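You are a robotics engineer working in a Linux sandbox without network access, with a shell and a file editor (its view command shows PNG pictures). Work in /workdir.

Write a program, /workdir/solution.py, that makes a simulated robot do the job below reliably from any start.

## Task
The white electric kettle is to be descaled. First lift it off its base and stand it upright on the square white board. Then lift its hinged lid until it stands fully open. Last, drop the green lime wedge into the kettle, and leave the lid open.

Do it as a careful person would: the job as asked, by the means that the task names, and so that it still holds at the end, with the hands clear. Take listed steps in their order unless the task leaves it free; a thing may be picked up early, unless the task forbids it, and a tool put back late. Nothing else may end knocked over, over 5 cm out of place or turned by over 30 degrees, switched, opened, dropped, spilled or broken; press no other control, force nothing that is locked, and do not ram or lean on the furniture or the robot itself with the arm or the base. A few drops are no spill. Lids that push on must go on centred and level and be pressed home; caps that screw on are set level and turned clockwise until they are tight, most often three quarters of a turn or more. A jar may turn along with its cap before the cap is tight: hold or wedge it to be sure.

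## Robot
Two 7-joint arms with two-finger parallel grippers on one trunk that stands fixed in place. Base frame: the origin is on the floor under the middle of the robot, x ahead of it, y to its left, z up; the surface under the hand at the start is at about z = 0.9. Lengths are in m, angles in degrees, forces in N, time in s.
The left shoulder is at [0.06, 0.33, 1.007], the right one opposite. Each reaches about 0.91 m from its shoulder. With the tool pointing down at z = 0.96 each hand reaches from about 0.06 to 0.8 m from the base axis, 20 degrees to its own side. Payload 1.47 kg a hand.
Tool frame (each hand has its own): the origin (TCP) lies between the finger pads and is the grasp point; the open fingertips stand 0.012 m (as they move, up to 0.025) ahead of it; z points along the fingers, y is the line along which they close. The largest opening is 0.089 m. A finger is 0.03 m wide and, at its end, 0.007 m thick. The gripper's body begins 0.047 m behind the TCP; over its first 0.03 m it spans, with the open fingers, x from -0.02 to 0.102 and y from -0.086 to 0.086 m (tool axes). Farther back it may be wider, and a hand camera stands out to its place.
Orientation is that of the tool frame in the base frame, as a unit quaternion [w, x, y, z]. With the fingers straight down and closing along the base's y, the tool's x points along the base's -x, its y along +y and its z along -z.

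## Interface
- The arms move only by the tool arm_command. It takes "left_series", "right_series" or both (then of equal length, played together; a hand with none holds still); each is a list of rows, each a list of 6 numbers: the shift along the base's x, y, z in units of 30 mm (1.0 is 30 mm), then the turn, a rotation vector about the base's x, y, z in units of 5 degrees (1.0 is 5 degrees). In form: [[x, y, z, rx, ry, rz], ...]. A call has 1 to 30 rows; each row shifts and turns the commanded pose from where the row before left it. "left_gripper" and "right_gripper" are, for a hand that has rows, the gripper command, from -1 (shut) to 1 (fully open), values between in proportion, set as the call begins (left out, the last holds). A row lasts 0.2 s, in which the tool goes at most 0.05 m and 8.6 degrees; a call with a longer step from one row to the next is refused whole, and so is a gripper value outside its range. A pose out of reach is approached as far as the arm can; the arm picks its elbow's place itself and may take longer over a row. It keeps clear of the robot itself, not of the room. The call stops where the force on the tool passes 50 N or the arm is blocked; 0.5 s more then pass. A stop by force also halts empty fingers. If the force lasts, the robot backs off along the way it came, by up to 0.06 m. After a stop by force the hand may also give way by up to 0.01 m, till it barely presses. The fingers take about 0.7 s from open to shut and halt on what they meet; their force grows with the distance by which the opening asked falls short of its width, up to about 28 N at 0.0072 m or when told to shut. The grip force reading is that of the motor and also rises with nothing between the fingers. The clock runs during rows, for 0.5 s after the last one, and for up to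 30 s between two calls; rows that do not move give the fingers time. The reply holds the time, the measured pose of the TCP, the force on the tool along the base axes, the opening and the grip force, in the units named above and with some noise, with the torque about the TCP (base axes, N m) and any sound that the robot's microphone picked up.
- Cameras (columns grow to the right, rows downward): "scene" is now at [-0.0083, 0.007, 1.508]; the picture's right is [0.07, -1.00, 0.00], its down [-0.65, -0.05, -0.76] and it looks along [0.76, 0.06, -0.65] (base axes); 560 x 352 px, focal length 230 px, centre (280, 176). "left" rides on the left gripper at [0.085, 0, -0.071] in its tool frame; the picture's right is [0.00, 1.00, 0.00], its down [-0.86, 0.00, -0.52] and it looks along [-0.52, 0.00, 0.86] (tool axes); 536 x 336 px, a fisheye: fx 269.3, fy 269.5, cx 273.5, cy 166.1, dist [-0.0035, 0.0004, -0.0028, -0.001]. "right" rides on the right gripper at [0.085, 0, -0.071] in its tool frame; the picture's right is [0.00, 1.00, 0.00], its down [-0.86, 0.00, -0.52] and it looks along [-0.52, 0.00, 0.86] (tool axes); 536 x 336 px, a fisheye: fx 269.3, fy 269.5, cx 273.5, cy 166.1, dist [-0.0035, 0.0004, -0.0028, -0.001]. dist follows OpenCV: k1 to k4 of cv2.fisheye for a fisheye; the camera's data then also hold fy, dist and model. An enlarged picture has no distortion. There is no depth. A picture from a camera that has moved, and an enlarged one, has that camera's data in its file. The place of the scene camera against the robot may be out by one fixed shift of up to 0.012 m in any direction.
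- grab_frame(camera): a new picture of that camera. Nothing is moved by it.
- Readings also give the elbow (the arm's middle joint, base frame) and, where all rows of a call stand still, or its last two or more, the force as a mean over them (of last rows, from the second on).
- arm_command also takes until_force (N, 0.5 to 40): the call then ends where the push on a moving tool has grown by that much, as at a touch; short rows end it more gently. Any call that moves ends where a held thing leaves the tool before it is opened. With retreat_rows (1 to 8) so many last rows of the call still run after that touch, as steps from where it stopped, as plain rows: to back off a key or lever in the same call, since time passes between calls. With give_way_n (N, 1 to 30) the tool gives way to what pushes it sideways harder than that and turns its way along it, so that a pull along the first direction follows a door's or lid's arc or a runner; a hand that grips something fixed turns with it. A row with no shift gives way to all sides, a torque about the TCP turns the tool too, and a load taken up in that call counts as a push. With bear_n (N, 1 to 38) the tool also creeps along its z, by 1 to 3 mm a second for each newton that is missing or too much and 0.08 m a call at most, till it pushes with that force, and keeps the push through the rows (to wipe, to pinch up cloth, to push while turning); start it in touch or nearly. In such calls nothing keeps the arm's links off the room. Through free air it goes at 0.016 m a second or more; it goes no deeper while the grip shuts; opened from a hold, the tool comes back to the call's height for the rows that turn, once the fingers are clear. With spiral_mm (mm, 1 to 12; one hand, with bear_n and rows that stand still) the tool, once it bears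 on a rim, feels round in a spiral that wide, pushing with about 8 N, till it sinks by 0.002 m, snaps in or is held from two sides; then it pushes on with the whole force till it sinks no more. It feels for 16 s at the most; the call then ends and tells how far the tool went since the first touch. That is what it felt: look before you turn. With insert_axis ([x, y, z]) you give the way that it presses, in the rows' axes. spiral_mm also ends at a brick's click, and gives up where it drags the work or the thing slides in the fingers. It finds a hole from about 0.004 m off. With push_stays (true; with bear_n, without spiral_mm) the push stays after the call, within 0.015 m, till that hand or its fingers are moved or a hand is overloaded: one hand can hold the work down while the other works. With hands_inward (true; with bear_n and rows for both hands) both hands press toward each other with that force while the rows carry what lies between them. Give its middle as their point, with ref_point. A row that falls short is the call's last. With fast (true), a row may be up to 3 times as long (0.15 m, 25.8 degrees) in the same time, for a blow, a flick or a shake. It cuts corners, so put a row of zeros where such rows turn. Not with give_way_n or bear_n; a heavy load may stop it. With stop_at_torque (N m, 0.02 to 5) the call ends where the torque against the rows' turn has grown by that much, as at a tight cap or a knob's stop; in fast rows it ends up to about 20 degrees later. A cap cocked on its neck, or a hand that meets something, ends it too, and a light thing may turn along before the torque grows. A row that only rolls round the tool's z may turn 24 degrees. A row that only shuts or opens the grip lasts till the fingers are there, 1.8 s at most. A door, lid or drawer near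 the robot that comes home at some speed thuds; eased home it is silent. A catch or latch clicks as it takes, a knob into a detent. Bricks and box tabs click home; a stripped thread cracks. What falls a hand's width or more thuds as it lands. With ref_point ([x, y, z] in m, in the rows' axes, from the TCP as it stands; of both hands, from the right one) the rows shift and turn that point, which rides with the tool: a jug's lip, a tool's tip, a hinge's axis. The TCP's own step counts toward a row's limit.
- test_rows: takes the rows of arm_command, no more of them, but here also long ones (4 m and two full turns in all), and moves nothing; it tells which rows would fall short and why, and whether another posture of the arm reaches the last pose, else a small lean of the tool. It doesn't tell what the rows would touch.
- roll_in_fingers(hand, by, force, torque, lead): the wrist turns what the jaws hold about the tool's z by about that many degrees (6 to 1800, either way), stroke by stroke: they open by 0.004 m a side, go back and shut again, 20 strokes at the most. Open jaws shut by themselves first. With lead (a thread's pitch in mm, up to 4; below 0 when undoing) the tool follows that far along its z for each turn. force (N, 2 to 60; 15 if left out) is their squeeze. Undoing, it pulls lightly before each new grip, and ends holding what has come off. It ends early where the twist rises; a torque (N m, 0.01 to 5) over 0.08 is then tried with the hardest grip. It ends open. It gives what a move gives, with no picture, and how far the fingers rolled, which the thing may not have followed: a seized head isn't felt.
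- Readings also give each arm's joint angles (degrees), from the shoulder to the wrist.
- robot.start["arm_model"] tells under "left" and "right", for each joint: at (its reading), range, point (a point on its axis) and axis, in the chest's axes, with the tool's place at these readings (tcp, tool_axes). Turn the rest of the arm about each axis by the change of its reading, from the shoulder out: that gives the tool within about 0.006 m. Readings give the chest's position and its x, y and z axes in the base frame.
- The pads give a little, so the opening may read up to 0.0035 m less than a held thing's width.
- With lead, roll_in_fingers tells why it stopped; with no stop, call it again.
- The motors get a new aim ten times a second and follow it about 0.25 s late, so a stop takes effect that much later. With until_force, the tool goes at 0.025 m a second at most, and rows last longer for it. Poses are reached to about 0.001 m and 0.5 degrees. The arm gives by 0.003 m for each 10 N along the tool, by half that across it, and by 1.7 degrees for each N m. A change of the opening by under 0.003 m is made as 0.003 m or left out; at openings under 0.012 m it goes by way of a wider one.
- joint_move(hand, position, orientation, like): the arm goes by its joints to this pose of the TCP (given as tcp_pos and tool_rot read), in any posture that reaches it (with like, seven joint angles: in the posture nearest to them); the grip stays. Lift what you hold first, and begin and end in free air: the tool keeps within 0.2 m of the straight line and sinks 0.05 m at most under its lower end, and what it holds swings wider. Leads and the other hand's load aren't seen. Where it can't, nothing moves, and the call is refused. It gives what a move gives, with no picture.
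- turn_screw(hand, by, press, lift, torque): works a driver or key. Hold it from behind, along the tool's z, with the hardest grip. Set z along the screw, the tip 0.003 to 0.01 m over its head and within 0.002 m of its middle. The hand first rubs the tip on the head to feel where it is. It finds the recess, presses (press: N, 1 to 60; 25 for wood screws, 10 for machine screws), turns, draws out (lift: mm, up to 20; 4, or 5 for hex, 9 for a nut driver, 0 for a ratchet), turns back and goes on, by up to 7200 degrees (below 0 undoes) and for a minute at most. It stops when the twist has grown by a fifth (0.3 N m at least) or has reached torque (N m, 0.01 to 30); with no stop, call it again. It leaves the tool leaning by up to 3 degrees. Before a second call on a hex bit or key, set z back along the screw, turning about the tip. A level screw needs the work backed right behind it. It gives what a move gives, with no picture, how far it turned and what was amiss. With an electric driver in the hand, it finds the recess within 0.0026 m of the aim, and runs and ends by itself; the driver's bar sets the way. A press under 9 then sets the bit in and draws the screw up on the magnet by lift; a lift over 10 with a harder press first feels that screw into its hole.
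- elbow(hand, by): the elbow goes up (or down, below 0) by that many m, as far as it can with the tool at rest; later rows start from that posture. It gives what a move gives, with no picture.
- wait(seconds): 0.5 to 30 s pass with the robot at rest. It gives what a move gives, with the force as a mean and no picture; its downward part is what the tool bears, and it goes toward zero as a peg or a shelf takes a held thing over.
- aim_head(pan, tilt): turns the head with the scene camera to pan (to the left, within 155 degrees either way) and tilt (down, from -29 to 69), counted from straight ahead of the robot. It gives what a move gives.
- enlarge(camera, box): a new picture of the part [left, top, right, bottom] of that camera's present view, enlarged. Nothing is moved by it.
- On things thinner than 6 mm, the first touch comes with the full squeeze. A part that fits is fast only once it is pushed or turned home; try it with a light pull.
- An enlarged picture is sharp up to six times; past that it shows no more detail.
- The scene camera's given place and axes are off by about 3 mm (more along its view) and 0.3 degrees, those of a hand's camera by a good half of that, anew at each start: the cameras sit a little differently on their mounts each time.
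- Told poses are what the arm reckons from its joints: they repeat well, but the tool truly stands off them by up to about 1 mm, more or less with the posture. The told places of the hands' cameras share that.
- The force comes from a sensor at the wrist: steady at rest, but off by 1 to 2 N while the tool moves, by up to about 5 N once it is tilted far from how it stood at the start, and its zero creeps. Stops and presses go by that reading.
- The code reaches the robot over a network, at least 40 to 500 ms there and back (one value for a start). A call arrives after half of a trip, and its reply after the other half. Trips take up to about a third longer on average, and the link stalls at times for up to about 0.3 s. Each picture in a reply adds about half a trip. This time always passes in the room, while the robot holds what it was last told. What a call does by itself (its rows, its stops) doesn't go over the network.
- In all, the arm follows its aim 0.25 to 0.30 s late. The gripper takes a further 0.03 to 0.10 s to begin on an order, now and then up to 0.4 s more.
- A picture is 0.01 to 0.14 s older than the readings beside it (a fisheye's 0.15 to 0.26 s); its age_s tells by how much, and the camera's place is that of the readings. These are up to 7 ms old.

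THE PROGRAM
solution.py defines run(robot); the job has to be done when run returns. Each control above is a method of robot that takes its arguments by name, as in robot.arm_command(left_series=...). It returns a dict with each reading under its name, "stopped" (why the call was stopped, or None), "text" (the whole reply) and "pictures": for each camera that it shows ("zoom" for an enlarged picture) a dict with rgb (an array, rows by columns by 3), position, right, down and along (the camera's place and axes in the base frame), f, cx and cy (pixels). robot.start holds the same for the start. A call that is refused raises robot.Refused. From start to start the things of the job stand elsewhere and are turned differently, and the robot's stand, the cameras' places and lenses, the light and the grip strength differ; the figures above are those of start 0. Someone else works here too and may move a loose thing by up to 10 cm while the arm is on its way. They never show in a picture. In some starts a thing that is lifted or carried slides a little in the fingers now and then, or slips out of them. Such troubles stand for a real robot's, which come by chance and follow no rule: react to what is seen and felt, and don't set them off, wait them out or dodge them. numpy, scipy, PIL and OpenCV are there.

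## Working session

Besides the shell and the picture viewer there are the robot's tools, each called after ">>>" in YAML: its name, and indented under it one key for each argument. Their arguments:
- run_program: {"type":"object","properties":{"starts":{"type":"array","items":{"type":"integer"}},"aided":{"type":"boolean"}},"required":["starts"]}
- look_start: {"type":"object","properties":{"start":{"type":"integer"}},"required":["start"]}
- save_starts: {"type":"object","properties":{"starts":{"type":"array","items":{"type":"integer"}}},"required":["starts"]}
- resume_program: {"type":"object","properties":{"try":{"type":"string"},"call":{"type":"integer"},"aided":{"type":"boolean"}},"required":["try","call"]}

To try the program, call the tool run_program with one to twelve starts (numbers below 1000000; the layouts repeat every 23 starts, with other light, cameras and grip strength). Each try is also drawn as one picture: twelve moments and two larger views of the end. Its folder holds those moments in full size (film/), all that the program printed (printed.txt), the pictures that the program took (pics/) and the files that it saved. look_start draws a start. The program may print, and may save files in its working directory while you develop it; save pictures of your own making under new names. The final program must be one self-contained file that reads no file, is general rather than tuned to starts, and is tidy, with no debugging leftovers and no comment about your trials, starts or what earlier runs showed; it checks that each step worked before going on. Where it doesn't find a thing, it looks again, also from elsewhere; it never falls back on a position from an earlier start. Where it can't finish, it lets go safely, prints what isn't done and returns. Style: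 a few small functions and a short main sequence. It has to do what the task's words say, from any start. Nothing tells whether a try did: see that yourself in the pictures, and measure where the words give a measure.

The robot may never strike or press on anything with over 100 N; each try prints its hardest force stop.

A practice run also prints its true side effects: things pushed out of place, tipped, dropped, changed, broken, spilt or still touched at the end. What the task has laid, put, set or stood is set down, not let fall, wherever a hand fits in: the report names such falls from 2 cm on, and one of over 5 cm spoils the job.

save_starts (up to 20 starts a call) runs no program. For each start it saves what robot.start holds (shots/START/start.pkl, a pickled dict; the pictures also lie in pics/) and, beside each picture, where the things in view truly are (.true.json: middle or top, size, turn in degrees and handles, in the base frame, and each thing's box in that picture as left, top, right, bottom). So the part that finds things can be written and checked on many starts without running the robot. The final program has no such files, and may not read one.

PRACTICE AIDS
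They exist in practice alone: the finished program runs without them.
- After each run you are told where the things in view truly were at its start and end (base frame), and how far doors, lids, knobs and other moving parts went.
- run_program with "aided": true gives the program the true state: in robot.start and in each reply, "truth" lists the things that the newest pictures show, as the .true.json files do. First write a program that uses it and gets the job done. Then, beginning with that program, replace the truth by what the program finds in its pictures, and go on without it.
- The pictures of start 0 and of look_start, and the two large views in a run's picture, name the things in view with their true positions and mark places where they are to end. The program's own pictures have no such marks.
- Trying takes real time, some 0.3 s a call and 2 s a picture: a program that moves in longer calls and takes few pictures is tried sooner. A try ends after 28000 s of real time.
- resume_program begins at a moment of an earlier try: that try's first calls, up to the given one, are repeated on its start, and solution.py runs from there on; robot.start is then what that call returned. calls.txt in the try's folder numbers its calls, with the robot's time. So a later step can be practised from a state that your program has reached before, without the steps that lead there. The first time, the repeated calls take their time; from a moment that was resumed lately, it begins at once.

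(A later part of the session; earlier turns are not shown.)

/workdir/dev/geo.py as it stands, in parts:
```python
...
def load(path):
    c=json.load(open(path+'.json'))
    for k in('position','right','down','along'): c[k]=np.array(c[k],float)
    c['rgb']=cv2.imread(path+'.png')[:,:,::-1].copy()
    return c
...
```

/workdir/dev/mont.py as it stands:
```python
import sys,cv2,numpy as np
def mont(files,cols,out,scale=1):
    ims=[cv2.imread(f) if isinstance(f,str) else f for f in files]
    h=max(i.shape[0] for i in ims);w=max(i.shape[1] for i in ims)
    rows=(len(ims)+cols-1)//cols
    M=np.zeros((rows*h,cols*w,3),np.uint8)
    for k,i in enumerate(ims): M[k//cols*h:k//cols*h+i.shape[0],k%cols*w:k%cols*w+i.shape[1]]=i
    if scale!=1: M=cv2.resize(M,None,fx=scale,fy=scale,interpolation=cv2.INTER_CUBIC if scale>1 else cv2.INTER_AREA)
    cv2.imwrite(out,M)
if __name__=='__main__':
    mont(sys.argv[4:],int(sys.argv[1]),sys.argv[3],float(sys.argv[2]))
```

>>> run_program:
  starts: [2,3,4,6,7,9]
  aided: true

```text
start 2: the program ran to its end; ended at 93 s after 68 calls; force stops 0; side effects: none; picture: runs/008_start2/film.png
truly, at the start (base frame, m): electric kettle middle [0.804, -0.318, 1.017], turned -117.0 degrees; pineapple board middle [0.43, -0.03, 0.906], turned -90.0 degrees; kettle lid middle [0.815, -0.299, 1.116], turned to -0.0 degrees (shut 0.0, open 85.0); lime wedge middle [0.497, 0.494, 0.911], turned 158.0 degrees; urn spigot middle [0.585, 0.006, 1.08], turned to 0.0 degrees (shut 0.0, open 60.0); urn lid middle [0.715, -0.095, 1.285], turned -128.0 degrees
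truly, at the end (base frame, m): electric kettle middle [0.436, -0.059, 1.011], turned -87.0 degrees; pineapple board middle [0.43, -0.03, 0.906], turned -90.0 degrees; kettle lid middle [0.437, -0.076, 1.16], turned to 85.0 degrees (shut 0.0, open 85.0); urn spigot middle [0.585, 0.006, 1.08], turned to 0.0 degrees (shut 0.0, open 60.0); kettle switch middle [0.441, -0.139, 0.934], turned to 0.0 degrees (shut 0.0, open 14.0); urn switch middle [0.616, -0.104, 0.972], turned to -12.0 degrees (shut -12.0, open 12.0); urn lid middle [0.715, -0.095, 1.285], turned -128.0 degrees; coffee urn middle [0.683, -0.07, 1.095], turned -128.0 degrees; blender dial middle [0.671, -0.457, 0.974], turned to 0.0 degrees (shut 0.0, open 90.0); blender lid middle [0.753, -0.496, 1.267], turned -98.0 degrees; blender jar middle [0.749, -0.52, 1.139], turned -98.0 degrees; wooden trivet middle [0.715, -0.095, 0.914], turned -128.0 degrees
truly, parts that move: kettle lid turns from 0 (shut) to 85 (open) degrees: -0 at the start, -0 to 85 on the way, 85 at the end; urn spigot turns from 0 (shut) to 60 (open) degrees: 0 at the start, 0 to 0 on the way, 0 at the end; blender dial turns from 0 (shut) to 90 (open) degrees: 0 at the start, 0 to 0 on the way, 0 at the end; blender rotor turns from 0 (shut) to 360 (open) degrees: 0 at the start, 0 to 0 on the way, 0 at the end; kettle switch turns from 0 (shut) to 14 (open) degrees: 0 at the start, 0 to 0 on the way, 0 at the end; urn switch turns from -12 (shut) to 12 (open) degrees: -12 at the start, -12 to -12 on the way, -12 at the end
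8.3  [0.4974 0.4935 0.9258] F [-0.1 -0.3  0.2] T [0.07, 0.0, 0.01] w 0.0216 24.6 q [  98  -99  -59  114  -86  122 -171]  
l 81.1  [0.4973 0.493  1.1759] F [ 0.  -0.3 -0.9] T [0.05, 0.0, 0.01] w 0.0216 24.2 q [ 127  -75  -30   72  -92  151 -175]  ['left hand out of reach, approached as far as the arm can: row 11 (row 11: joint 7 at its end (1 is at the shoulder); short by 0.014 m and 1.0 degrees)']
   SHORT 0.014138599647772762
   moved lime wedge [0.497, 0.494, 0.911] -> [0.497, 0.494, 1.162] 158.0 1
l 86.6  [0.4384 0.0333 1.1912] F [-0.2 -0.7 -1.1] T [0.08, -0.02, 0.01] w 0.0216 25.0 q [ 175  -78  -31   80  -84  136 -175]  ['left hand out of reach, approached as far as the arm can: row 20 (row 20: joint 1, 7 at its end (1 is at the shoulder); short by 0.02 m and 3.0 degrees)']
   SHORT 0.04412127854188667
   moved lime wedge [0.497, 0.494, 1.162] -> [0.439, 0.03, 1.177] 99.0 14
l 88.6  [0.4348 0.0132 1.1714] F [-0.3 -0.6 -1.2] T [0.06, -0.02, 0.01] w 0.0216 25.0 q [ 176  -81  -33   83  -84  133 -175]  ['left hand out of reach, approached as far as the arm can: row 4 (row 4: joint 1, 7 at its end (1 is at the shoulder); short by 0.009 m and 1.0 degrees)']
   SHORT 0.05421462471744198
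   moved lime wedge [0.439, 0.03, 1.177] -> [0.436, 0.01, 1.157] 98.0 14
l 90.3  [0.4348 0.0132 1.1715] F [-0.2 -0.5 -0.8] T [0.05, -0.02, 0.01] w 0.0403 0.0 q [ 176  -81  -33   83  -84  133 -175]  ['heard: thud']
l 91.1  [0.4336 0.0117 1.1725] F [-0.2 -0.3 -1.3] T [0.02, -0.03, 0.01] w 0.0403 0.1 q [ 176  -80  -33   83  -84  133 -176]  ['left hand out of reach, approached as far as the arm can: row 1 (row 1: joint 1, 7 at its end (1 is at the shoulder); short by 0.029 m and 5.0 degrees)']
   SHORT 0.029547222405213912
l 91.9  [0.4316 0.0111 1.1826] F [-0.5 -1.  -1.1] T [0.11, -0.05, 0.02] w 0.0403 0.0 q [ 176  -78  -34   81  -82  132 -175]  ['left hand out of reach, approached as far as the arm can: row 1 (row 1: joint 1, 7 at its end (1 is at the shoulder); short by 0.023 m and 0.0 degrees)']
   SHORT 0.0895560320850056
l 93.2  [0.4305 0.0096 1.184 ] F [-0.2 -0.9 -1. ] T [0.11, -0.01, 0.0] w 0.0883 0.0 q [ 176  -78  -34   81  -82  132 -175]  ['left hand out of reach, approached as far as the arm can: row 1 (row 1: joint 1, 7 at its end (1 is at the shoulder); short by 0.032 m and 6.0 degrees)']
   SHORT 0.13609106645568242
   moved lime wedge [0.436, 0.01, 1.157] -> [0.439, -0.066, 0.927] 127.0 0
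END [0.439, -0.066, 0.927] 85.0 [ 0.4347 -0.034   0.912 ] [0.43, -0.03, 0.906]

start 3: the program ran to its end; ended at 96 s after 68 calls; force stops 0; side effects: none; picture: runs/008_start3/film.png
truly, at the start (base frame, m): electric kettle middle [0.854, -0.318, 1.017], turned -117.0 degrees; pineapple board middle [0.48, -0.03, 0.906], turned -90.0 degrees; kettle lid middle [0.865, -0.299, 1.116], turned to -0.0 degrees (shut 0.0, open 85.0); lime wedge middle [0.535, 0.481, 0.911], turned -10.0 degrees; urn spigot middle [0.635, 0.006, 1.08], turned to 0.0 degrees (shut 0.0, open 60.0)
truly, at the end (base frame, m): electric kettle middle [0.49, -0.057, 1.011], turned -80.0 degrees; pineapple board middle [0.48, -0.03, 0.906], turned -90.0 degrees; kettle lid middle [0.493, -0.074, 1.16], turned to 85.0 degrees (shut 0.0, open 85.0); lime wedge middle [0.669, 0.047, 0.911], turned 149.0 degrees; urn spigot middle [0.635, 0.006, 1.08], turned to 0.0 degrees (shut 0.0, open 60.0); kettle switch middle [0.504, -0.135, 0.934], turned to 0.0 degrees (shut 0.0, open 14.0); urn switch middle [0.666, -0.104, 0.972], turned to -12.0 degrees (shut -12.0, open 12.0); urn lid middle [0.765, -0.095, 1.285], turned -128.0 degrees; coffee urn middle [0.733, -0.07, 1.095], turned -128.0 degrees; blender dial middle [0.721, -0.457, 0.974], turned to 0.0 degrees (shut 0.0, open 90.0); blender lid middle [0.803, -0.496, 1.267], turned -98.0 degrees; blender jar middle [0.799, -0.52, 1.139], turned -98.0 degrees; blender rotor middle [0.803, -0.496, 1.052], turned to 0.0 degrees (shut 0.0, open 360.0); wooden trivet middle [0.765, -0.095, 0.914], turned -128.0 degrees; blender base middle [0.79, -0.494, 0.973], turned -98.0 degrees
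truly, parts that move: kettle lid turns from 0 (shut) to 85 (open) degrees: -0 at the start, -0 to 85 on the way, 85 at the end; urn spigot turns from 0 (shut) to 60 (open) degrees: 0 at the start, 0 to 0 on the way, 0 at the end; blender dial turns from 0 (shut) to 90 (open) degrees: 0 at the start, 0 to 0 on the way, 0 at the end; blender rotor turns from 0 (shut) to 360 (open) degrees: 0 at the start, 0 to 0 on the way, 0 at the end; kettle switch turns from 0 (shut) to 14 (open) degrees: 0 at the start, 0 to 0 on the way, 0 at the end; urn switch turns from -12 (shut) to 12 (open) degrees: -12 at the start, -12 to -12 on the way, -12 at the end
pped in row 16 (left hand): the force on the tool changed by as muc 
l 79.8  [0.5348 0.4806 0.926 ] F [ 0.1 -0.1  0. ] T [0.0, 0.01, 0.0] w 0.0464 0.0 q [ -87   64   99  109  -63   90 -166]  
l 81.7  [0.5347 0.4806 0.9259] F [0.2 0.  0.1] T [0.0, 0.04, 0.0] w 0.0215 25.9 q [ -87   64   99  109  -63   90 -166]  
l 84.5  [0.535  0.4808 1.1896] F [ 0.1  0.2 -0.3] T [-0.03, 0.01, 0.0] w 0.0215 25.5 q [ -66   50  112   62  -58  124 -175]  
   moved lime wedge [0.535, 0.481, 0.911] -> [0.535, 0.48, 1.175] -10.0 1
l 89.0  [0.4865 0.0513 1.1905] F [ 0.9 -0.1 -0.7] T [-0.02, 0.13, -0.02] w 0.0215 25.7 q [  -6   76  148   75  -90  135 -175]  ['left hand out of reach, approached as far as the arm can: row 18 (row 18: joint 7 at its end (1 is at the shoulder); short by 0.012 m and 2.0 degrees)']
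   SHORT 0.06072583468226236
   moved lime wedge [0.535, 0.48, 1.175] -> [0.487, 0.048, 1.176] -71.0 13
l 90.4  [0.4861 0.0444 1.1826] F [ 1.   0.1 -0.5] T [-0.03, 0.15, -0.02] w 0.0215 26.1 q [  -9   75  144   75  -86  132 -175]  ['left hand out of reach, approached as far as the arm can: row 2 (row 2: joint 7 at its end (1 is at the shoulder); short by 0.009 m and 1.0 degrees)']
   SHORT 0.08433685761759002
   moved lime wedge [0.487, 0.048, 1.176] -> [0.487, 0.041, 1.169] -71.0 13
l 92.2  [0.4859 0.0443 1.1827] F [ 1.1  0.1 -0.4] T [-0.03, 0.16, -0.02] w 0.0397 0.0 q [  -9   75  144   75  -86  132 -175]  ['heard: thud']
l 93.2  [0.4858 0.0429 1.1825] F [ 1.   0.1 -0.6] T [-0.04, 0.14, -0.02] w 0.0397 0.1 q [  -5   78  148   75  -91  135 -175]  ['left hand out of reach, approached as far as the arm can: row 1 (row 1: joint 7 at its end (1 is at the shoulder); short by 0.025 m and 4.0 degrees)']
   SHORT 0.0531275024027531
l 94.1  [0.4858 0.0415 1.1854] F [ 0.8 -0.1 -0.6] T [-0.01, 0.12, -0.03] w 0.0397 0.2 q [  -3   78  149   74  -93  137 -176]  ['left hand out of reach, approached as far as the arm can: row 1 (row 1: joint 7 at its end (1 is at the shoulder); short by 0.029 m and 0.0 degrees)']
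   SHORT 0.0934835537283029
l 95.4  [0.4855 0.0411 1.1854] F [ 1.  -0.1 -0.4] T [-0.01, 0.15, -0.03] w 0.0884 0.1 q [  -3   78  149   74  -92  137 -175]  ['left hand out of reach, approached as far as the arm can: row 1 (row 1: joint 7 at its end (1 is at the shoulder); short by 0.039 m and 6.0 degrees)']
   SHORT 0.1587003277120116
   moved lime wedge [0.487, 0.041, 1.169] -> [0.669, 0.047, 0.911] 149.0 0
END [0.669, 0.047, 0.911] 85.0 [ 0.4857 -0.0324  0.912 ] [0.48, -0.03, 0.906]

start 4: the program ran to its end; ended at 94 s after 68 calls; force stops 0; side effects: none; picture: runs/008_start4/film.png
truly, at the start (base frame, m): electric kettle middle [0.804, -0.318, 1.017], turned -117.0 degrees; pineapple board middle [0.43, -0.03, 0.906], turned -90.0 degrees; kettle lid middle [0.815, -0.299, 1.116], turned to -0.0 degrees (shut 0.0, open 85.0); lime wedge middle [0.487, 0.333, 0.911], turned -146.0 degrees; urn spigot middle [0.585, 0.006, 1.08], turned to 0.0 degrees (shut 0.0, open 60.0); urn lid middle [0.715, -0.095, 1.285], turned -128.0 degrees
truly, at the end (base frame, m): electric kettle middle [0.435, -0.057, 1.011], turned -87.0 degrees; pineapple board middle [0.43, -0.03, 0.906], turned -90.0 degrees; kettle lid middle [0.436, -0.074, 1.16], turned to 85.0 degrees (shut 0.0, open 85.0); urn spigot middle [0.585, 0.006, 1.08], turned to 0.0 degrees (shut 0.0, open 60.0); urn lid middle [0.715, -0.095, 1.285], turned -128.0 degrees; kettle switch middle [0.44, -0.137, 0.934], turned to 0.0 degrees (shut 0.0, open 14.0); urn switch middle [0.616, -0.104, 0.972], turned to -12.0 degrees (shut -12.0, open 12.0); blender dial middle [0.671, -0.457, 0.974], turned to 0.0 degrees (shut 0.0, open 90.0); coffee urn middle [0.683, -0.07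, 1.095], turned -128.0 degrees; blender lid middle [0.753, -0.496, 1.267], turned -98.0 degrees; blender jar middle [0.749, -0.52, 1.139], turned -98.0 degrees; blender rotor middle [0.753, -0.496, 1.052], turned to 0.0 degrees (shut 0.0, open 360.0)
truly, parts that move: kettle lid turns from 0 (shut) to 85 (open) degrees: -0 at the start, -0 to 85 on the way, 85 at the end; urn spigot turns from 0 (shut) to 60 (open) degrees: 0 at the start, 0 to 0 on the way, 0 at the end; blender dial turns from 0 (shut) to 90 (open) degrees: 0 at the start, 0 to 0 on the way, 0 at the end; blender rotor turns from 0 (shut) to 360 (open) degrees: 0 at the start, 0 to 0 on the way, 0 at the end; kettle switch turns from 0 (shut) to 14 (open) degrees: 0 at the start, 0 to 0 on the way, 0 at the end; urn switch turns from -12 (shut) to 12 (open) degrees: -12 at the start, -12 to -12 on the way, -12 at the end
28  84  96 -24]  
r 64.7  [ 0.4437 -0.2069  1.194 ] F [-0.5  0.  -0.6] T [0.09, 0.0, -0.08] w 0.0294 0.0 q [-10  -9 -10 122  76 109 -26]  
lid 85.0 [ 0.4337 -0.032   0.912 ] -87.0 [0.43, -0.03, 0.906]
r 66.7  [ 0.3938 -0.357   1.2149] F [-0.1 -0.1 -1.1] T [0.16, 0.02, -0.03] w 0.0294 0.0 q [-20  -2 -24 110  66 132 -29]  
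l 69.8 jm [0.4873 0.3331 1.1502] F [ 0.   0.4 -0.1] T [-0.07, 0.0, 0.0] w 0.089 0.1 q [-59 -13  50  95  10  94  25]  
l 70.8  [0.4859 0.3329 1.0793] F [0.1 0.4 0. ] T [-0.05, 0.01, 0.0] w 0.089 0.0 q [-57 -17  48 109  12  82  23]  
l 72.2  [0.4879 0.3324 0.9661] F [0.3 0.1 0.1] T [-0.03, 0.03, 0.0] w 0.0461 0.0 q [-57 -14  53 126  12  63  24]  
l 76.1  [0.4882 0.3327 0.9233] F [-0.3  0.5  0.6] T [-0.01, 0.01, 0.0] w 0.0464 0.3 q [-57  -9  55 130   9  55  27] stopped in row 16 (left hand): the force on the tool changed by as muc 
l 77.0  [0.4881 0.3324 0.9254] F [-0.1  0.2  0.1] T [-0.03, -0.01, 0.0] w 0.0461 0.0 q [-57  -9  55 129   9  56  27]  
l 78.8  [0.4883 0.3324 0.9254] F [0.  0.2 0. ] T [-0.03, 0.0, 0.01] w 0.0224 25.4 q [-57  -9  55 129   9  56  27]  
l 81.7  [0.4869 0.335  1.1909] F [ 0.   0.6 -0.3] T [-0.08, -0.01, 0.0] w 0.0218 25.0 q [-56  -8  49  85   6 100  28]  
   moved lime wedge [0.487, 0.333, 0.911] -> [0.486, 0.335, 1.177] -146.0 5
l 85.2  [ 0.4323 -0.0084  1.1919] F [-0.2  0.4 -0.2] T [-0.05, -0.03, 0.01] w 0.0218 24.8 q [-65 -20  83  81  34  95 116]  
   moved lime wedge [0.486, 0.335, 1.177] -> [0.431, -0.014, 1.178] -87.0 15
l 88.4  [ 0.433  -0.0245  1.1341] F [ 0.   0.3 -0.3] T [-0.05, 0.0, 0.0] w 0.0218 25.2 q [-59 -23  80  92  36  86 114]  
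   moved lime wedge [0.431, -0.014, 1.178] -> [0.432, -0.029, 1.12] -87.0 15
l 90.2  [ 0.4331 -0.0244  1.134 ] F [-0.1  0.3 -0.1] T [-0.05, -0.01, 0.0] w 0.0397 0.1 q [-59 -23  80  92  36  86 114]  ['heard: thud']
l 91.2  [ 0.4329 -0.0082  1.1918] F [0.  0.  0.1] T [-0.01, 0.01, 0.0] w 0.0397 0.2 q [-65 -19  83  81  33  94 116]  
l 92.5  [0.4315 0.0068 1.2722] F [-0.3 -0.1 -0.2] T [0.0, -0.04, 0.01] w 0.0397 0.2 q [-92 -21  99  56  38 112 118]  
l 93.6  [ 0.4333 -0.0189  1.2717] F [0.1 0.2 0.1] T [-0.03, 0.0, 0.01] w 0.089 0.0 q [-122  -34  113   25   52  127  126]  ['left hand out of reach, approached as far as the arm can: row 2 (row 2: the arm is stretched; short by 0.023 m and 6.0 degrees)']
   SHORT 0.07313797199802137
   moved lime wedge [0.432, -0.029, 1.12] -> [0.434, -0.031, 0.927] -85.0 0
END [0.434, -0.031, 0.927] 85.0 [ 0.4337 -0.032   0.912 ] [0.43, -0.03, 0.906]

start 6: the program ran to its end; ended at 99 s after 68 calls; force stops 0; side effects: none; picture: runs/008_start6/film.png
truly, at the start (base frame, m): electric kettle middle [0.804, -0.318, 1.017], turned -117.0 degrees; pineapple board middle [0.406, -0.032, 0.906], turned 1.0 degrees; kettle lid middle [0.815, -0.299, 1.116], turned to -0.0 degrees (shut 0.0, open 85.0); lime wedge middle [0.473, 0.197, 0.911], turned 87.0 degrees; urn spigot middle [0.585, 0.006, 1.08], turned to 0.0 degrees (shut 0.0, open 60.0); urn lid middle [0.715, -0.095, 1.285], turned -128.0 degrees
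truly, at the end (base frame, m): electric kettle middle [0.414, -0.059, 1.011], turned -84.0 degrees; pineapple board middle [0.406, -0.032, 0.906], turned 1.0 degrees; kettle lid middle [0.416, -0.076, 1.16], turned to 85.0 degrees (shut 0.0, open 85.0); lime wedge middle [0.407, -0.035, 0.927], turned 94.0 degrees; urn spigot middle [0.585, 0.006, 1.08], turned to 0.0 degrees (shut 0.0, open 60.0); urn lid middle [0.715, -0.095, 1.285], turned -128.0 degrees; kettle switch middle [0.422, -0.139, 0.934], turned to 0.0 degrees (shut 0.0, open 14.0); urn switch middle [0.616, -0.104, 0.972], turned to -12.0 degrees (shut -12.0, open 12.0); blender dial middle [0.671, -0.457, 0.974], turned to 0.0 degrees (shut 0.0, open 90.0); coffee urn middle [0.683, -0.07, 1.095], turned -128.0 degrees; blender lid middle [0.753, -0.496, 1.267], turned -98.0 degrees; blender jar middle [0.749, -0.52, 1.139], turned -98.0 degrees; blender rotor middle [0.753, -0.496, 1.052], turned to 0.0 degrees (shut 0.0, open 360.0)
truly, parts that move: kettle lid turns from 0 (shut) to 85 (open) degrees: -0 at the start, -0 to 85 on the way, 85 at the end; urn spigot turns from 0 (shut) to 60 (open) degrees: 0 at the start, 0 to 0 on the way, 0 at the end; blender dial turns from 0 (shut) to 90 (open) degrees: 0 at the start, 0 to 0 on the way, 0 at the end; blender rotor turns from 0 (shut) to 360 (open) degrees: 0 at the start, 0 to 0 on the way, 0 at the end; kettle switch turns from 0 (shut) to 14 (open) degrees: 0 at the start, 0 to 0 on the way, 0 at the end; urn switch turns from -12 (shut) to 12 (open) degrees: -12 at the start, -12 to -12 on the way, -12 at the end
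 130  82  98 -25]  
r 68.4  [ 0.4286 -0.2091  1.1941] F [ 0.3  1.6 -1.1] T [0.14, 0.02, 0.07] w 0.0297 0.0 q [ -7 -10 -14 122  74 112 -26]  
lid 85.0 [ 0.4114 -0.0341  0.912 ] -84.0 [0.406, -0.032, 0.906]
r 70.8  [ 0.3786 -0.359   1.2139] F [ 0.4  1.4 -1.1] T [0.14, 0.02, 0.09] w 0.0297 0.0 q [-17  -2 -28 110  64 135 -30]  
l 74.6 jm [0.4734 0.1966 1.1496] F [0.1 0.2 0.4] T [-0.04, 0.02, -0.01] w 0.0888 0.0 q [-99 -61  54  88  56 122  60]  
l 75.7  [0.4726 0.1978 1.0808] F [0.  0.  0.5] T [-0.01, 0.0, 0.0] w 0.0888 0.1 q [-94 -68  56 102  58 115  57]  
l 77.2  [0.473  0.1966 0.9642] F [0.  0.  0.2] T [-0.02, 0.02, 0.0] w 0.0459 0.1 q [-89 -79  64 118  68 107  55]  
l 81.3  [0.4732 0.1968 0.9237] F [0.3 0.3 0.4] T [-0.04, 0.05, 0.0] w 0.0459 0.0 q [-87 -82  69 122  72 104  54] stopped in row 16 (left hand): the force on the tool changed by as muc 
l 82.3  [0.4729 0.1967 0.9256] F [ 0.3 -0.1 -0.1] T [0.0, 0.05, 0.0] w 0.0459 0.1 q [-87 -82  68 122  72 103  54]  
l 84.2  [0.4731 0.1966 0.9265] F [ 0.6 -0.2  2.2] T [0.08, 0.02, -0.01] w 0.0213 27.4 q [-87 -82  68 122  72 103  54]  
l 87.0  [0.4724 0.1963 1.1898] F [-0.1 -0.1 -0.1] T [0.01, -0.02, -0.01] w 0.0213 28.2 q [-102  -55   54   79   54  126   63]  
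   moved lime wedge [0.473, 0.197, 0.911] -> [0.473, 0.196, 1.175] 87.0 1
l 89.8  [ 0.4086 -0.0101  1.1914] F [ 0.6  0.3 -0.3] T [-0.04, 0.1, -0.03] w 0.0204 28.1 q [-83 -59  52  81  76 126 100]  
   moved lime wedge [0.473, 0.196, 1.175] -> [0.41, -0.015, 1.176] 96.0 16
l 93.1  [ 0.4107 -0.0265  1.1341] F [0.2 0.2 0.1] T [-0.02, 0.05, -0.02] w 0.0204 28.0 q [-79 -67  53  92  78 122  98]  
   moved lime wedge [0.41, -0.015, 1.176] -> [0.412, -0.031, 1.119] 96.0 16
l 95.0  [ 0.4107 -0.0265  1.1341] F [0.4 0.2 0.4] T [-0.02, 0.08, -0.03] w 0.0405 0.1 q [-79 -67  53  92  78 122  98]  
l 96.1  [ 0.4087 -0.011   1.1918] F [ 0.2 -0.2  0.1] T [0.01, 0.04, -0.03] w 0.0405 0.1 q [-84 -60  51  81  77 127 100]  
l 97.4  [0.4073 0.0051 1.2712] F [ 0.1  0.2 -0.7] T [-0.07, 0.04, -0.03] w 0.0405 0.0 q [-92 -46  55  60  76 132 109]  
l 99.0  [ 0.4109 -0.0279  1.2718] F [ 0.3 -0.1  0.2] T [0.01, 0.04, -0.02] w 0.0885 0.2 q [-114  -41   73   27   82  136  125]  ['left hand out of reach, approached as far as the arm can: row 2 (row 2: the arm is stretched; short by 0.016 m and 4.0 degrees)']
   SHORT 0.06625418358674272
   moved lime wedge [0.412, -0.031, 1.119] -> [0.407, -0.035, 0.927] 94.0 0
END [0.407, -0.035, 0.927] 85.0 [ 0.4114 -0.0341  0.912 ] [0.406, -0.032, 0.906]

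start 7: the program crashed; ended at 70 s after 50 calls; force stops 0; side effects: none; picture: runs/008_start7/film.png
truly, at the start (base frame, m): electric kettle middle [0.804, -0.318, 1.017], turned -117.0 degrees; pineapple board middle [0.43, -0.03, 0.906], turned -90.0 degrees; kettle lid middle [0.815, -0.299, 1.116], turned to -0.0 degrees (shut 0.0, open 85.0); lime wedge middle [0.688, 0.155, 0.911], turned 26.0 degrees; urn spigot middle [0.585, 0.006, 1.08], turned to 0.0 degrees (shut 0.0, open 60.0); urn lid middle [0.715, -0.095, 1.285], turned -128.0 degrees
truly, at the end (base frame, m): electric kettle middle [0.437, -0.058, 1.011], turned -85.0 degrees; pineapple board middle [0.43, -0.03, 0.906], turned -90.0 degrees; kettle lid middle [0.439, -0.074, 1.16], turned to 84.8 degrees (shut 0.0, open 85.0); lime wedge middle [0.688, 0.155, 0.911], turned 26.0 degrees; kettle switch middle [0.445, -0.137, 0.934], turned to 0.0 degrees (shut 0.0, open 14.0); blender dial middle [0.671, -0.457, 0.974], turned to 0.0 degrees (shut 0.0, open 90.0); blender lid middle [0.753, -0.496, 1.267], turned -98.0 degrees; blender jar middle [0.749, -0.52, 1.139], turned -98.0 degrees; blender rotor middle [0.753, -0.496, 1.052], turned to 0.0 degrees (shut 0.0, open 360.0); urn switch middle [0.616, -0.104, 0.972], turned to -12.0 degrees (shut -12.0, open 12.0); urn lid middle [0.715, -0.095, 1.285], turned -128.0 degrees; urn spigot middle [0.585, 0.006, 1.08], turned to 0.0 degrees (shut 0.0, open 60.0); blender base middle [0.74, -0.494, 0.973], turned -98.0 degrees
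truly, parts that move: kettle lid turns from 0 (shut) to 85 (open) degrees: -0 at the start, -0 to 85 on the way, 84.8 at the end; urn spigot turns from 0 (shut) to 60 (open) degrees: 0 at the start, 0 to 0 on the way, 0 at the end; blender dial turns from 0 (shut) to 90 (open) degrees: 0 at the start, 0 to 0 on the way, 0 at the end; blender rotor turns from 0 (shut) to 360 (open) degrees: 0 at the start, 0 to 0 on the way, 0 at the end; kettle switch turns from 0 (shut) to 14 (open) degrees: 0 at the start, 0 to 0 on the way, 0 at the end; urn switch turns from -12 (shut) to 12 (open) degrees: -12 at the start, -12 to -12 on the way, -12 at the end
 -0.005   1.1447] F [0.8 1.2 0.3] T [0.0, 0.01, 0.07] w 0.0118 20.8 q [ 7  7 38 81 -4 93 39]  
r 52.9  [ 0.4345 -0.0157  1.1628] F [ 0.5  0.9 -0.1] T [0.05, -0.02, 0.02] w 0.0118 20.9 q [ 0 -3 33 90 15 85 27]  
r 54.5  [ 0.4358 -0.0313  1.1786] F [ 1.  -0.3 -2.8] T [0.12, 0.0, 0.04] w 0.0118 20.5 q [ -3 -10  25  99  33  82  14]  
r 56.2  [ 0.4376 -0.0501  1.1897] F [ 0.9 -0.7 -4.5] T [0.08, 0.13, 0.04] w 0.0118 20.6 q [ -4 -14  18 106  49  82   3]  
r 57.9  [ 0.4392 -0.0704  1.1949] F [-0.4  0.  -3. ] T [0.09, -0.05, 0.04] w 0.0118 21.3 q [ -5 -15  11 114  63  86  -8]  
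r 59.6  [ 0.441  -0.0925  1.1948] F [ 0.8  0.2 -0.2] T [0.05, 0.06, 0.06] w 0.0118 21.4 q [ -6 -14   5 121  75  92 -18]  
r 61.3  [ 0.4422 -0.1037  1.192 ] F [0.4 0.8 3. ] T [0.09, 0.12, 0.1] w 0.0118 20.4 q [ -6 -13   2 124  81  96 -23]  
r 63.0  [ 0.4427 -0.1088  1.1909] F [0.9 1.4 3.3] T [-0.06, -0.16, 0.03] w 0.0118 21.0 q [ -6 -12   1 126  83  98 -25]  
give [ 0.0005  0.0003 -0.0005]
r 64.9  [ 0.4429 -0.1094  1.1901] F [ 0.7 -0.5 -0.3] T [0.04, 0.0, 0.1] w 0.0296 0.0 q [ -6 -12   1 126  83  98 -25]  
r 67.0  [ 0.4527 -0.2086  1.1949] F [ 1.  -0.4 -0.1] T [0.02, 0.0, 0.14] w 0.0296 0.1 q [-12  -6  -8 118  76 111 -26]  
lid 84.8 [ 0.4348 -0.0331  0.912 ] -85.0 [0.43, -0.03, 0.906]
r 69.4  [ 0.4021 -0.3588  1.2151] F [0.4 0.1 0.1] T [-0.02, 0.0, 0.06] w 0.0296 0.0 q [-23   1 -21 107  67 134 -29]  
Traceback (most recent call last):
  File "solution.py", line 146, in run
    try: job(robot)
         ~~~^^^^^^^
  File "solution.py", line 122, in job
    if rep == 0: L.swing([C[0], C[1], 1.15], R, [-phi, 0, 0, 90, 0, 90, -rel])
                 ~~~~~~~^^^^^^^^^^^^^^^^^^^^^^^^^^^^^^^^^^^^^^^^^^^^^^^^^^^^^^
  File "solution.py", line 60, in swing
    s.read(s.robot.joint_move(hand=s.side, position=list(map(float, p)), orientation=[float(q[3]), *map(float, q[:3])], like=list(map(float, like))), 'jm')
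           ~~~~~~~~~~~~~~~~~~^^^^^^^^^^^^^^^^^^^^^^^^^^^^^^^^^^^^^^^^^^^^^^^^^^^^^^^^^^^^^^^^^^^^^^^^^^^^^^^^^^^^^^^^^^^^^^^^^^^^^^^^^^^^^^^^^^^^^^^
Refused: it found no way there; nothing moved

start 9: the program ran to its end; ended at 100 s after 68 calls; force stops 0; side effects: none; picture: runs/008_start9/film.png
truly, at the start (base frame, m): electric kettle middle [0.804, -0.318, 1.017], turned -117.0 degrees; pineapple board middle [0.405, -0.114, 0.906], turned 5.0 degrees; kettle lid middle [0.815, -0.299, 1.116], turned to -0.0 degrees (shut 0.0, open 85.0); lime wedge middle [0.369, 0.45, 0.911], turned -62.0 degrees; urn spigot middle [0.585, 0.006, 1.08], turned to 0.0 degrees (shut 0.0, open 60.0); urn lid middle [0.715, -0.095, 1.285], turned -128.0 degrees
truly, at the end (base frame, m): electric kettle middle [0.41, -0.142, 1.011], turned -86.0 degrees; pineapple board middle [0.405, -0.114, 0.906], turned 5.0 degrees; kettle lid middle [0.411, -0.158, 1.16], turned to 84.8 degrees (shut 0.0, open 85.0); urn spigot middle [0.585, 0.006, 1.08], turned to 0.0 degrees (shut 0.0, open 60.0); urn lid middle [0.715, -0.095, 1.285], turned -128.0 degrees; kettle switch middle [0.416, -0.221, 0.934], turned to 0.0 degrees (shut 0.0, open 14.0); urn switch middle [0.616, -0.104, 0.972], turned to -12.0 degrees (shut -12.0, open 12.0); blender dial middle [0.671, -0.457, 0.974], turned to 0.0 degrees (shut 0.0, open 90.0); blender lid middle [0.753, -0.496, 1.267], turned -98.0 degrees; coffee urn middle [0.683, -0.07, 1.095], turned -128.0 degrees; blender jar middle [0.749, -0.52, 1.139], turned -98.0 degrees; blender rotor middle [0.753, -0.496, 1.052], turned to 0.0 degrees (shut 0.0, open 360.0)
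truly, parts that move: kettle lid turns from 0 (shut) to 85 (open) degrees: -0 at the start, -0 to 85 on the way, 84.8 at the end; urn spigot turns from 0 (shut) to 60 (open) degrees: 0 at the start, 0 to 0 on the way, 0 at the end; blender dial turns from 0 (shut) to 90 (open) degrees: 0 at the start, 0 to 0 on the way, 0 at the end; blender rotor turns from 0 (shut) to 360 (open) degrees: 0 at the start, 0 to 0 on the way, 0 at the end; kettle switch turns from 0 (shut) to 14 (open) degrees: 0 at the start, 0 to 0 on the way, 0 at the end; urn switch turns from -12 (shut) to 12 (open) degrees: -12 at the start, -12 to -12 on the way, -12 at the end
 [-0.06, 0.06, -0.14] w 0.0297 0.0 q [-109   68  111  123   26   75    5]  
lid 84.8 [ 0.4083 -0.1171  0.912 ] -86.0 [0.405, -0.114, 0.906]
r 69.6  [ 0.3704 -0.4423  1.2155] F [-0.4  0.1  0.1] T [-0.03, 0.07, -0.1] w 0.0297 0.1 q [-115   72  108  106   21   98   12]  
l 73.2 jm [0.369  0.4505 1.1499] F [ 0.2 -0.1 -0.1] T [0.01, 0.02, 0.0] w 0.0888 0.0 q [-118  -60   43  106   42  118   48]  
l 74.3  [0.369  0.4494 1.08  ] F [ 0.4  0.4 -0.6] T [-0.06, 0.04, 0.0] w 0.0888 0.0 q [-115  -69   46  120   46  112   45]  
l 75.8  [0.3684 0.4504 0.9652] F [ 0.7 -0.4 -0.1] T [0.06, 0.1, 0.01] w 0.046 0.1 q [-111  -78   56  137   57  103   43]  
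l 79.9  [0.3694 0.45   0.9235] F [ 0.5 -0.2  0. ] T [0.03, 0.08, 0.02] w 0.0455 0.1 q [-109  -81   62  141   62  100   44] stopped in row 16 (left hand): the force on the tool changed by as muc 
l 80.8  [0.3693 0.4499 0.9256] F [-0.3 -0.2 -0.3] T [0.02, -0.04, 0.0] w 0.046 0.2 q [-108  -81   62  141   62   99   43]  
l 82.5  [0.3692 0.4499 0.9254] F [-0.2 -0.2 -0.6] T [0.04, -0.03, -0.01] w 0.0221 27.9 q [-108  -81   62  141   62   99   43]  
l 85.5  [0.3685 0.4502 1.191 ] F [ 0.2 -0.5  0.3] T [0.08, 0.02, -0.01] w 0.0221 27.8 q [-120  -56   42   98   41  122   50]  
   moved lime wedge [0.369, 0.45, 0.911] -> [0.369, 0.45, 1.177] -62.0 0
l 90.8  [ 0.406 -0.093  1.191] F [0.2 0.2 0. ] T [-0.01, 0.02, -0.03] w 0.0221 28.5 q [-93 -66  47  69  97 133 112]  
   moved lime wedge [0.369, 0.45, 1.177] -> [0.406, -0.097, 1.177] -86.0 15
l 94.1  [ 0.4082 -0.1092  1.1335] F [ 0.   0.  -0.5] T [0.0, 0.0, -0.01] w 0.0221 27.7 q [-88 -74  49  79  98 129 109]  
   moved lime wedge [0.406, -0.097, 1.177] -> [0.408, -0.113, 1.12] -86.0 15
l 96.0  [ 0.4082 -0.1091  1.1335] F [ 0.1 -0.1  0. ] T [0.02, 0.01, -0.01] w 0.0396 0.1 q [-88 -74  49  79  98 129 109]  
l 97.1  [ 0.4065 -0.0937  1.1914] F [ 0.4 -0.5 -0.3] T [0.07, 0.06, -0.03] w 0.0396 0.1 q [-93 -65  47  68  97 133 112]  
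l 98.6  [ 0.4058 -0.0772  1.2725] F [ 0.4 -0.1 -0.1] T [0.01, 0.05, -0.02] w 0.0396 0.1 q [-108  -48   56   39  101  134  125]  
l 100.0  [ 0.4063 -0.0834  1.2726] F [ 0.2 -0.6 -0.3] T [0.07, 0.03, -0.02] w 0.0888 0.0 q [-119  -44   64   22  106  133  134]  ['left hand out of reach, approached as far as the arm can: row 1 (row 1: the arm is stretched; short by 0.019 m and 5.0 degrees)']
   SHORT 0.09371811276837323
   moved lime wedge [0.408, -0.113, 1.12] -> [0.412, -0.13, 0.927] -76.0 0
END [0.412, -0.13, 0.927] 84.8 [ 0.4083 -0.1171  0.912 ] [0.405, -0.114, 0.906]
```

```bash
cd /workdir; for d in runs/008*; do echo $d; grep -E "moved (pine|elec)|jm|SHORT" $d/printed.txt | sed 's/ F \[.*\] w/ w/' | cut -c1-130 | head -12; done; sed -n 5,22p runs/008_start9/printed.txt | sed 's/ T \[[^]]*\]//' | cut -c1-150
```

```text
runs/008_start2
l 2.3 jm [0.2999 0.3199 1.2801] w 0.0888 0.0 q [-35 -44 -15 128  62 113 -92]  
r 6.0 jm [ 0.35   -0.4799  1.1999] w 0.0888 0.1 q [-21 -60  -9 141   6  55 -20]  
   moved electric kettle [0.804, -0.318, 1.017] -> [0.803, -0.324, 1.052] -118.0 1
   moved electric kettle [0.803, -0.324, 1.052] -> [0.454, -0.309, 1.051] -117.0 4
   moved electric kettle [0.454, -0.309, 1.051] -> [0.432, -0.062, 1.028] -85.0 4
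   moved electric kettle [0.432, -0.062, 1.028] -> [0.436, -0.058, 1.011] -87.0 0
l 68.7 jm [0.4974 0.4938 1.1503] w 0.0888 0.0 q [ 113  -72  -45   79  -74  136 -175]  
   SHORT 0.014138599647772762
   SHORT 0.04412127854188667
   SHORT 0.05421462471744198
   SHORT 0.029547222405213912
   SHORT 0.0895560320850056
runs/008_start3
l 2.4 jm [0.3002 0.3201 1.2801] w 0.0887 0.0 q [-34 -44 -16 128  62 112 -92]  
r 5.5 jm [ 0.35   -0.4804  1.1995] w 0.0887 0.0 q [-22 -59  -9 141   7  55 -21]  
   moved electric kettle [0.854, -0.318, 1.017] -> [0.854, -0.322, 1.058] -118.0 2
   moved electric kettle [0.854, -0.322, 1.058] -> [0.508, -0.308, 1.054] -118.0 1
   moved electric kettle [0.508, -0.308, 1.054] -> [0.484, -0.059, 1.031] -86.0 4
   moved electric kettle [0.484, -0.059, 1.031] -> [0.49, -0.057, 1.011] -80.0 0
l 72.2 jm [0.5355 0.4812 1.1504] w 0.0887 0.1 q [ -76   48  108   75  -50  113 -176]  
   SHORT 0.06072583468226236
   SHORT 0.08433685761759002
   SHORT 0.0531275024027531
   SHORT 0.0934835537283029
   SHORT 0.1587003277120116
runs/008_start4
l 2.2 jm [0.2992 0.3206 1.2802] w 0.089 0.1 q [-34 -44 -16 128  62 112 -92]  
r 5.4 jm [ 0.3495 -0.4801  1.2001] w 0.089 0.1 q [-22 -60  -9 141   7  55 -21]  
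   moved electric kettle [0.804, -0.318, 1.017] -> [0.804, -0.323, 1.056] -118.0 2
   moved electric kettle [0.804, -0.323, 1.056] -> [0.457, -0.31, 1.054] -118.0 1
   moved electric kettle [0.458, -0.31, 1.053] -> [0.434, -0.06, 1.032] -86.0 2
   moved electric kettle [0.434, -0.06, 1.033] -> [0.435, -0.057, 1.011] -87.0 0
l 69.8 jm [0.4873 0.3331 1.1502] w 0.089 0.1 q [-59 -13  50  95  10  94  25]  
   SHORT 0.07313797199802137
runs/008_start6
l 2.5 jm [0.2998 0.3203 1.2797] w 0.0888 0.0 q [-34 -44 -16 128  62 112 -92]  
r 6.2 jm [ 0.3497 -0.4797  1.1997] w 0.0888 0.1 q [-21 -60  -9 141   6  55 -21]  
   moved electric kettle [0.804, -0.318, 1.017] -> [0.804, -0.324, 1.054] -118.0 2
   moved electric kettle [0.804, -0.324, 1.054] -> [0.435, -0.309, 1.05] -119.0 5
   moved electric kettle [0.435, -0.309, 1.05] -> [0.411, -0.06, 1.029] -87.0 4
   moved electric kettle [0.411, -0.06, 1.029] -> [0.414, -0.059, 1.011] -84.0 0
l 74.6 jm [0.4734 0.1966 1.1496] w 0.0888 0.0 q [-99 -61  54  88  56 122  60]  
   SHORT 0.06625418358674272
runs/008_start7
l 2.3 jm [0.3001 0.32   1.28  ] w 0.0888 0.0 q [-36 -44 -15 128  62 113 -92]  
r 6.0 jm [ 0.3498 -0.4799  1.2   ] w 0.0888 0.0 q [-21 -60  -9 141   6  55 -20]  
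   moved electric kettle [0.804, -0.318, 1.017] -> [0.798, -0.325, 1.046] -115.0 6
   moved electric kettle [0.798, -0.325, 1.046] -> [0.452, -0.312, 1.044] -115.0 7
   moved electric kettle [0.452, -0.312, 1.044] -> [0.429, -0.064, 1.023] -83.0 7
   moved electric kettle [0.429, -0.064, 1.024] -> [0.438, -0.058, 1.011] -85.0 0
    s.read(s.robot.joint_move(hand=s.side, position=list(map(float, p)), orientation=[float(q[3]), *map(float, q[:3])], like=list(
runs/008_start9
l 2.4 jm [0.2997 0.3203 1.2801] w 0.0888 0.0 q [-34 -44 -16 128  62 112 -92]  
r 6.1 jm [ 0.3502 -0.4796  1.1996] w 0.0888 0.1 q [-21 -60  -9 141   7  55 -21]  
   moved electric kettle [0.804, -0.318, 1.017] -> [0.805, -0.322, 1.056] -119.0 1
   moved electric kettle [0.805, -0.322, 1.056] -> [0.434, -0.308, 1.056] -118.0 1
   moved electric kettle [0.434, -0.308, 1.056] -> [0.409, -0.142, 1.034] -86.0 0
   moved electric kettle [0.408, -0.142, 1.034] -> [0.41, -0.142, 1.011] -86.0 0
l 73.2 jm [0.369  0.4505 1.1499] w 0.0888 0.0 q [-118  -60   43  106   42  118   48]  
   SHORT 0.09371811276837323
r 10.4  [ 0.6025 -0.3571  1.1849] F [-0.7  0.2  0.6] w 0.0888 0.0 q [-22 -21  18 128   6  17   1]  
r 12.0  [ 0.6758 -0.353   1.1252] F [-0.1  0.1 -0.1] w 0.0476 0.1 q [-74  -8  71 116 -41  20  57]  
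r 13.8  [ 0.7279 -0.3772  1.0859] F [-0.3 -0.8  0. ] w 0.0476 0.1 q [-124  -18  116  110  -26   12   48]  
r 16.6  [ 0.765  -0.3952  1.0567] F [-0.1 -0.1  0. ] w 0.0476 0.1 q [-140  -26  129  104  -17    8   41]  
r 18.6  [ 0.765  -0.3945  1.0563] F [-0.5  1.3 -0.2] w 0.0228 27.5 q [-140  -26  129  104  -18    9   40]  
r 21.7  [ 0.765  -0.3941  1.0971] F [ -0.2   0.  -11.3] w 0.0228 27.5 q [-138  -23  128  100  -17   15   38]  
   moved electric kettle [0.804, -0.318, 1.017] -> [0.805, -0.322, 1.056] -119.0 1
r 28.4  [ 0.3956 -0.3793  1.0974] F [  0.1  -0.1 -11.2] w 0.0232 27.5 q [-137   72  159  160  -72   69   68]  
   moved electric kettle [0.805, -0.322, 1.056] -> [0.434, -0.308, 1.056] -118.0 1
r 32.1  [ 0.4142 -0.2233  1.076 ] F [ -0.3  -0.2 -11.1] w 0.0232 27.4 q [-121   67  152  162  -77   50   62]  
   moved electric kettle [0.434, -0.308, 1.056] -> [0.409, -0.142, 1.034] -86.0 0
r 35.7  [ 0.4133 -0.2225  1.0528] F [-0.8 -0.3 -6.2] w 0.0232 27.4 q [-122   66  149  164  -79   47   65] stopped in row 12 (right hand): the force on
r 38.6  [ 0.4128 -0.2228  1.0517] F [-1.6 -1.   1.5] w 0.0465 0.0 q [-122   66  149  164  -79   47   65]  
r 40.7  [ 0.3323 -0.2288  1.109 ] F [-0.3  0.   0.1] w 0.0465 0.1 q [-119   83  170  164  -56   66   54]  
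   moved electric kettle [0.408, -0.142, 1.034] -> [0.41, -0.142, 1.011] -86.0 0
r 42.6  [ 0.3328 -0.229   1.2193] F [-0.3  0.1  0.2] w 0.0465 0.0 q [-118   71  174  144  -50   73   48]  
r 44.7  [ 0.406  -0.0889  1.193 ] F [-0.2 -0.4  0.2] w 0.0324 0.1 q [-106    8  146   86   -4  100   34]  
r 45.8  [ 0.4062 -0.0903  1.1541] F [-0.1 -0.4  0.1] w 0.0324 0.1 q [-105   11  145   95   -6   94   36]  
```

```bash
cd /workdir; for s in 7 3 6; do sed -n 8,21p runs/008_start$s/printed.txt | sed 's/ q \[[^]]*\]//' | cut -c1-130; echo; done; python3 - <<'E'
import sys,pickle; sys.path.insert(0,'dev')
from mont import mont
ims=[]
for s in (7,3,6,9):
    D=pickle.load(open(f'runs/008_start{s}/data.pkl','rb'))
    for tag,c,m in D:
        if tag=='held': ims.append(c['rgb'][:,:,::-1])
        if tag=='wide1': ims.append(__import__('cv2').resize(c['rgb'][130:298,300:560,::-1],None,fx=2,fy=2))
mont(ims,3,'dev/m1.png',0.8)
E
```

```text
r 17.9  [ 0.7643 -0.3949  1.0575] F [0.1 0.7 0.3] T [-0.04, 0.04, -0.08] w 0.0477 0.1  
r 19.8  [ 0.7638 -0.3943  1.057 ] F [0.  1.  0.3] T [-0.41, 0.26, -0.01] w 0.0229 20.8  
r 22.7  [ 0.7656 -0.3945  1.0974] F [  0.3   0.6 -11.5] T [-0.95, 0.38, -0.07] w 0.0274 20.9  
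   moved electric kettle [0.804, -0.318, 1.017] -> [0.798, -0.325, 1.046] -115.0 6
r 28.4  [ 0.4207 -0.3807  1.0971] F [  0.1   0.7 -11.3] T [-0.93, 0.37, -0.07] w 0.0274 20.2  
   moved electric kettle [0.798, -0.325, 1.046] -> [0.452, -0.312, 1.044] -115.0 7
r 33.8  [ 0.4385 -0.1387  1.0766] F [  0.3   0.4 -11. ] T [-0.96, -0.09, -0.03] w 0.0274 20.7  
   moved electric kettle [0.452, -0.312, 1.044] -> [0.429, -0.064, 1.023] -83.0 7
r 37.0  [ 0.439  -0.1382  1.0572] F [ 0.2  1.1 -7.2] T [-0.76, -0.13, -0.01] w 0.0233 20.7 stopped in row 11 (right hand): the for
r 39.7  [ 0.4398 -0.139   1.0552] F [ 0.4  0.2 -0.3] T [-0.01, 0.0, -0.02] w 0.0455 0.1  
r 41.8  [ 0.3579 -0.1455  1.1132] F [0.  0.6 0. ] T [-0.05, -0.02, -0.06] w 0.0455 0.1  
   moved electric kettle [0.429, -0.064, 1.024] -> [0.438, -0.058, 1.011] -85.0 0
r 43.5  [ 0.3582 -0.1458  1.2233] F [0.4 0.2 0.2] T [-0.02, 0.03, -0.01] w 0.0455 0.1  
r 45.5  [ 0.4327 -0.0046  1.1931] F [-0.2 -0.4 -0.1] T [0.07, -0.02, 0.0] w 0.0314 0.1  

r 16.3  [ 0.815  -0.3949  1.0567] F [-0.2 -2.4  0.3] T [0.22, 0.01, 0.27] w 0.0481 0.0  
r 19.0  [ 0.8148 -0.3946  1.056 ] F [ 0.6 -1.1 -1.6] T [-0.28, 0.25, 0.27] w 0.0229 25.8  
r 21.8  [ 0.8146 -0.395   1.0983] F [  0.3  -2.  -11.2] T [-0.76, 0.56, 0.18] w 0.0229 25.9  
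   moved electric kettle [0.854, -0.318, 1.017] -> [0.854, -0.322, 1.058] -118.0 2
r 28.2  [ 0.4695 -0.3801  1.0961] F [  0.2  -2.2 -11.2] T [-0.72, 0.53, 0.24] w 0.0232 25.7  
   moved electric kettle [0.854, -0.322, 1.058] -> [0.508, -0.308, 1.054] -118.0 1
r 33.0  [ 0.49   -0.1393  1.0773] F [ -0.7  -1.9 -11.6] T [-0.84, -0.17, 0.28] w 0.0229 26.4  
   moved electric kettle [0.508, -0.308, 1.054] -> [0.484, -0.059, 1.031] -86.0 4
r 36.0  [ 0.4896 -0.1384  1.0601] F [-1.9 -2.4 -7.8] T [-0.48, -0.17, 0.42] w 0.0229 26.3 stopped in row 10 (right hand): the forc
r 38.4  [ 0.4903 -0.1382  1.0578] F [-0.6 -2.5  0. ] T [0.21, -0.04, 0.31] w 0.0464 0.2  
r 40.5  [ 0.4088 -0.1455  1.115 ] F [-0.3 -2.7 -0.1] T [0.24, -0.02, 0.32] w 0.0464 0.1  
   moved electric kettle [0.484, -0.059, 1.031] -> [0.49, -0.057, 1.011] -80.0 0
r 42.1  [ 0.4086 -0.1454  1.2257] F [-0.2 -2.7  0.1] T [0.24, -0.02, 0.31] w 0.0464 0.1  
r 44.3  [ 0.4812 -0.0049  1.192 ] F [ 0.5  0.1 -0.6] T [-0.02, 0.08, 0.0] w 0.0325 0.1  

r 18.7  [ 0.7656 -0.3932  1.0574] F [-0.2  0.   0.3] T [0.02, 0.02, 0.02] w 0.0483 0.2  
r 20.6  [ 0.7652 -0.3935  1.0574] F [-1.4  1.1  2.2] T [-0.31, 0.16, 0.09] w 0.0228 27.8  
r 23.6  [ 0.7655 -0.3955  1.0963] F [ -0.2   0.  -10.8] T [-0.9, 0.52, 0.02] w 0.0228 28.1  
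   moved electric kettle [0.804, -0.318, 1.017] -> [0.804, -0.324, 1.054] -118.0 2
r 30.4  [ 0.3962 -0.3802  1.0973] F [ -0.1  -0.1 -10.9] T [-0.89, 0.52, 0.02] w 0.0228 27.9  
   moved electric kettle [0.804, -0.324, 1.054] -> [0.435, -0.309, 1.05] -119.0 5
r 35.2  [ 0.4141 -0.1409  1.0768] F [ -0.1   0.1 -10.9] T [-1.02, -0.07, 0.0] w 0.0228 28.0  
   moved electric kettle [0.435, -0.309, 1.05] -> [0.411, -0.06, 1.029] -87.0 4
r 38.4  [ 0.4145 -0.14    1.0596] F [-1.5  1.1 -7.6] T [-0.71, -0.12, 0.05] w 0.0228 28.1 stopped in row 10 (right hand): the forc
r 40.9  [ 0.415  -0.1399  1.0582] F [-0.3  0.1  0.2] T [-0.02, 0.0, -0.02] w 0.0465 0.1  
r 43.0  [ 0.3341 -0.1477  1.1151] F [-0.1  0.4  0.1] T [-0.04, -0.01, -0.04] w 0.0465 0.0  
   moved electric kettle [0.411, -0.06, 1.029] -> [0.414, -0.059, 1.011] -84.0 0
r 44.8  [ 0.3349 -0.1482  1.2259] F [-0.4 -0.1  0.8] T [0.0, 0.05, 0.01] w 0.0465 0.0  
r 47.1  [ 0.4079 -0.0049  1.1918] F [0.3 0.  0.1] T [-0.01, 0.03, 0.01] w 0.0324 0.1  
```

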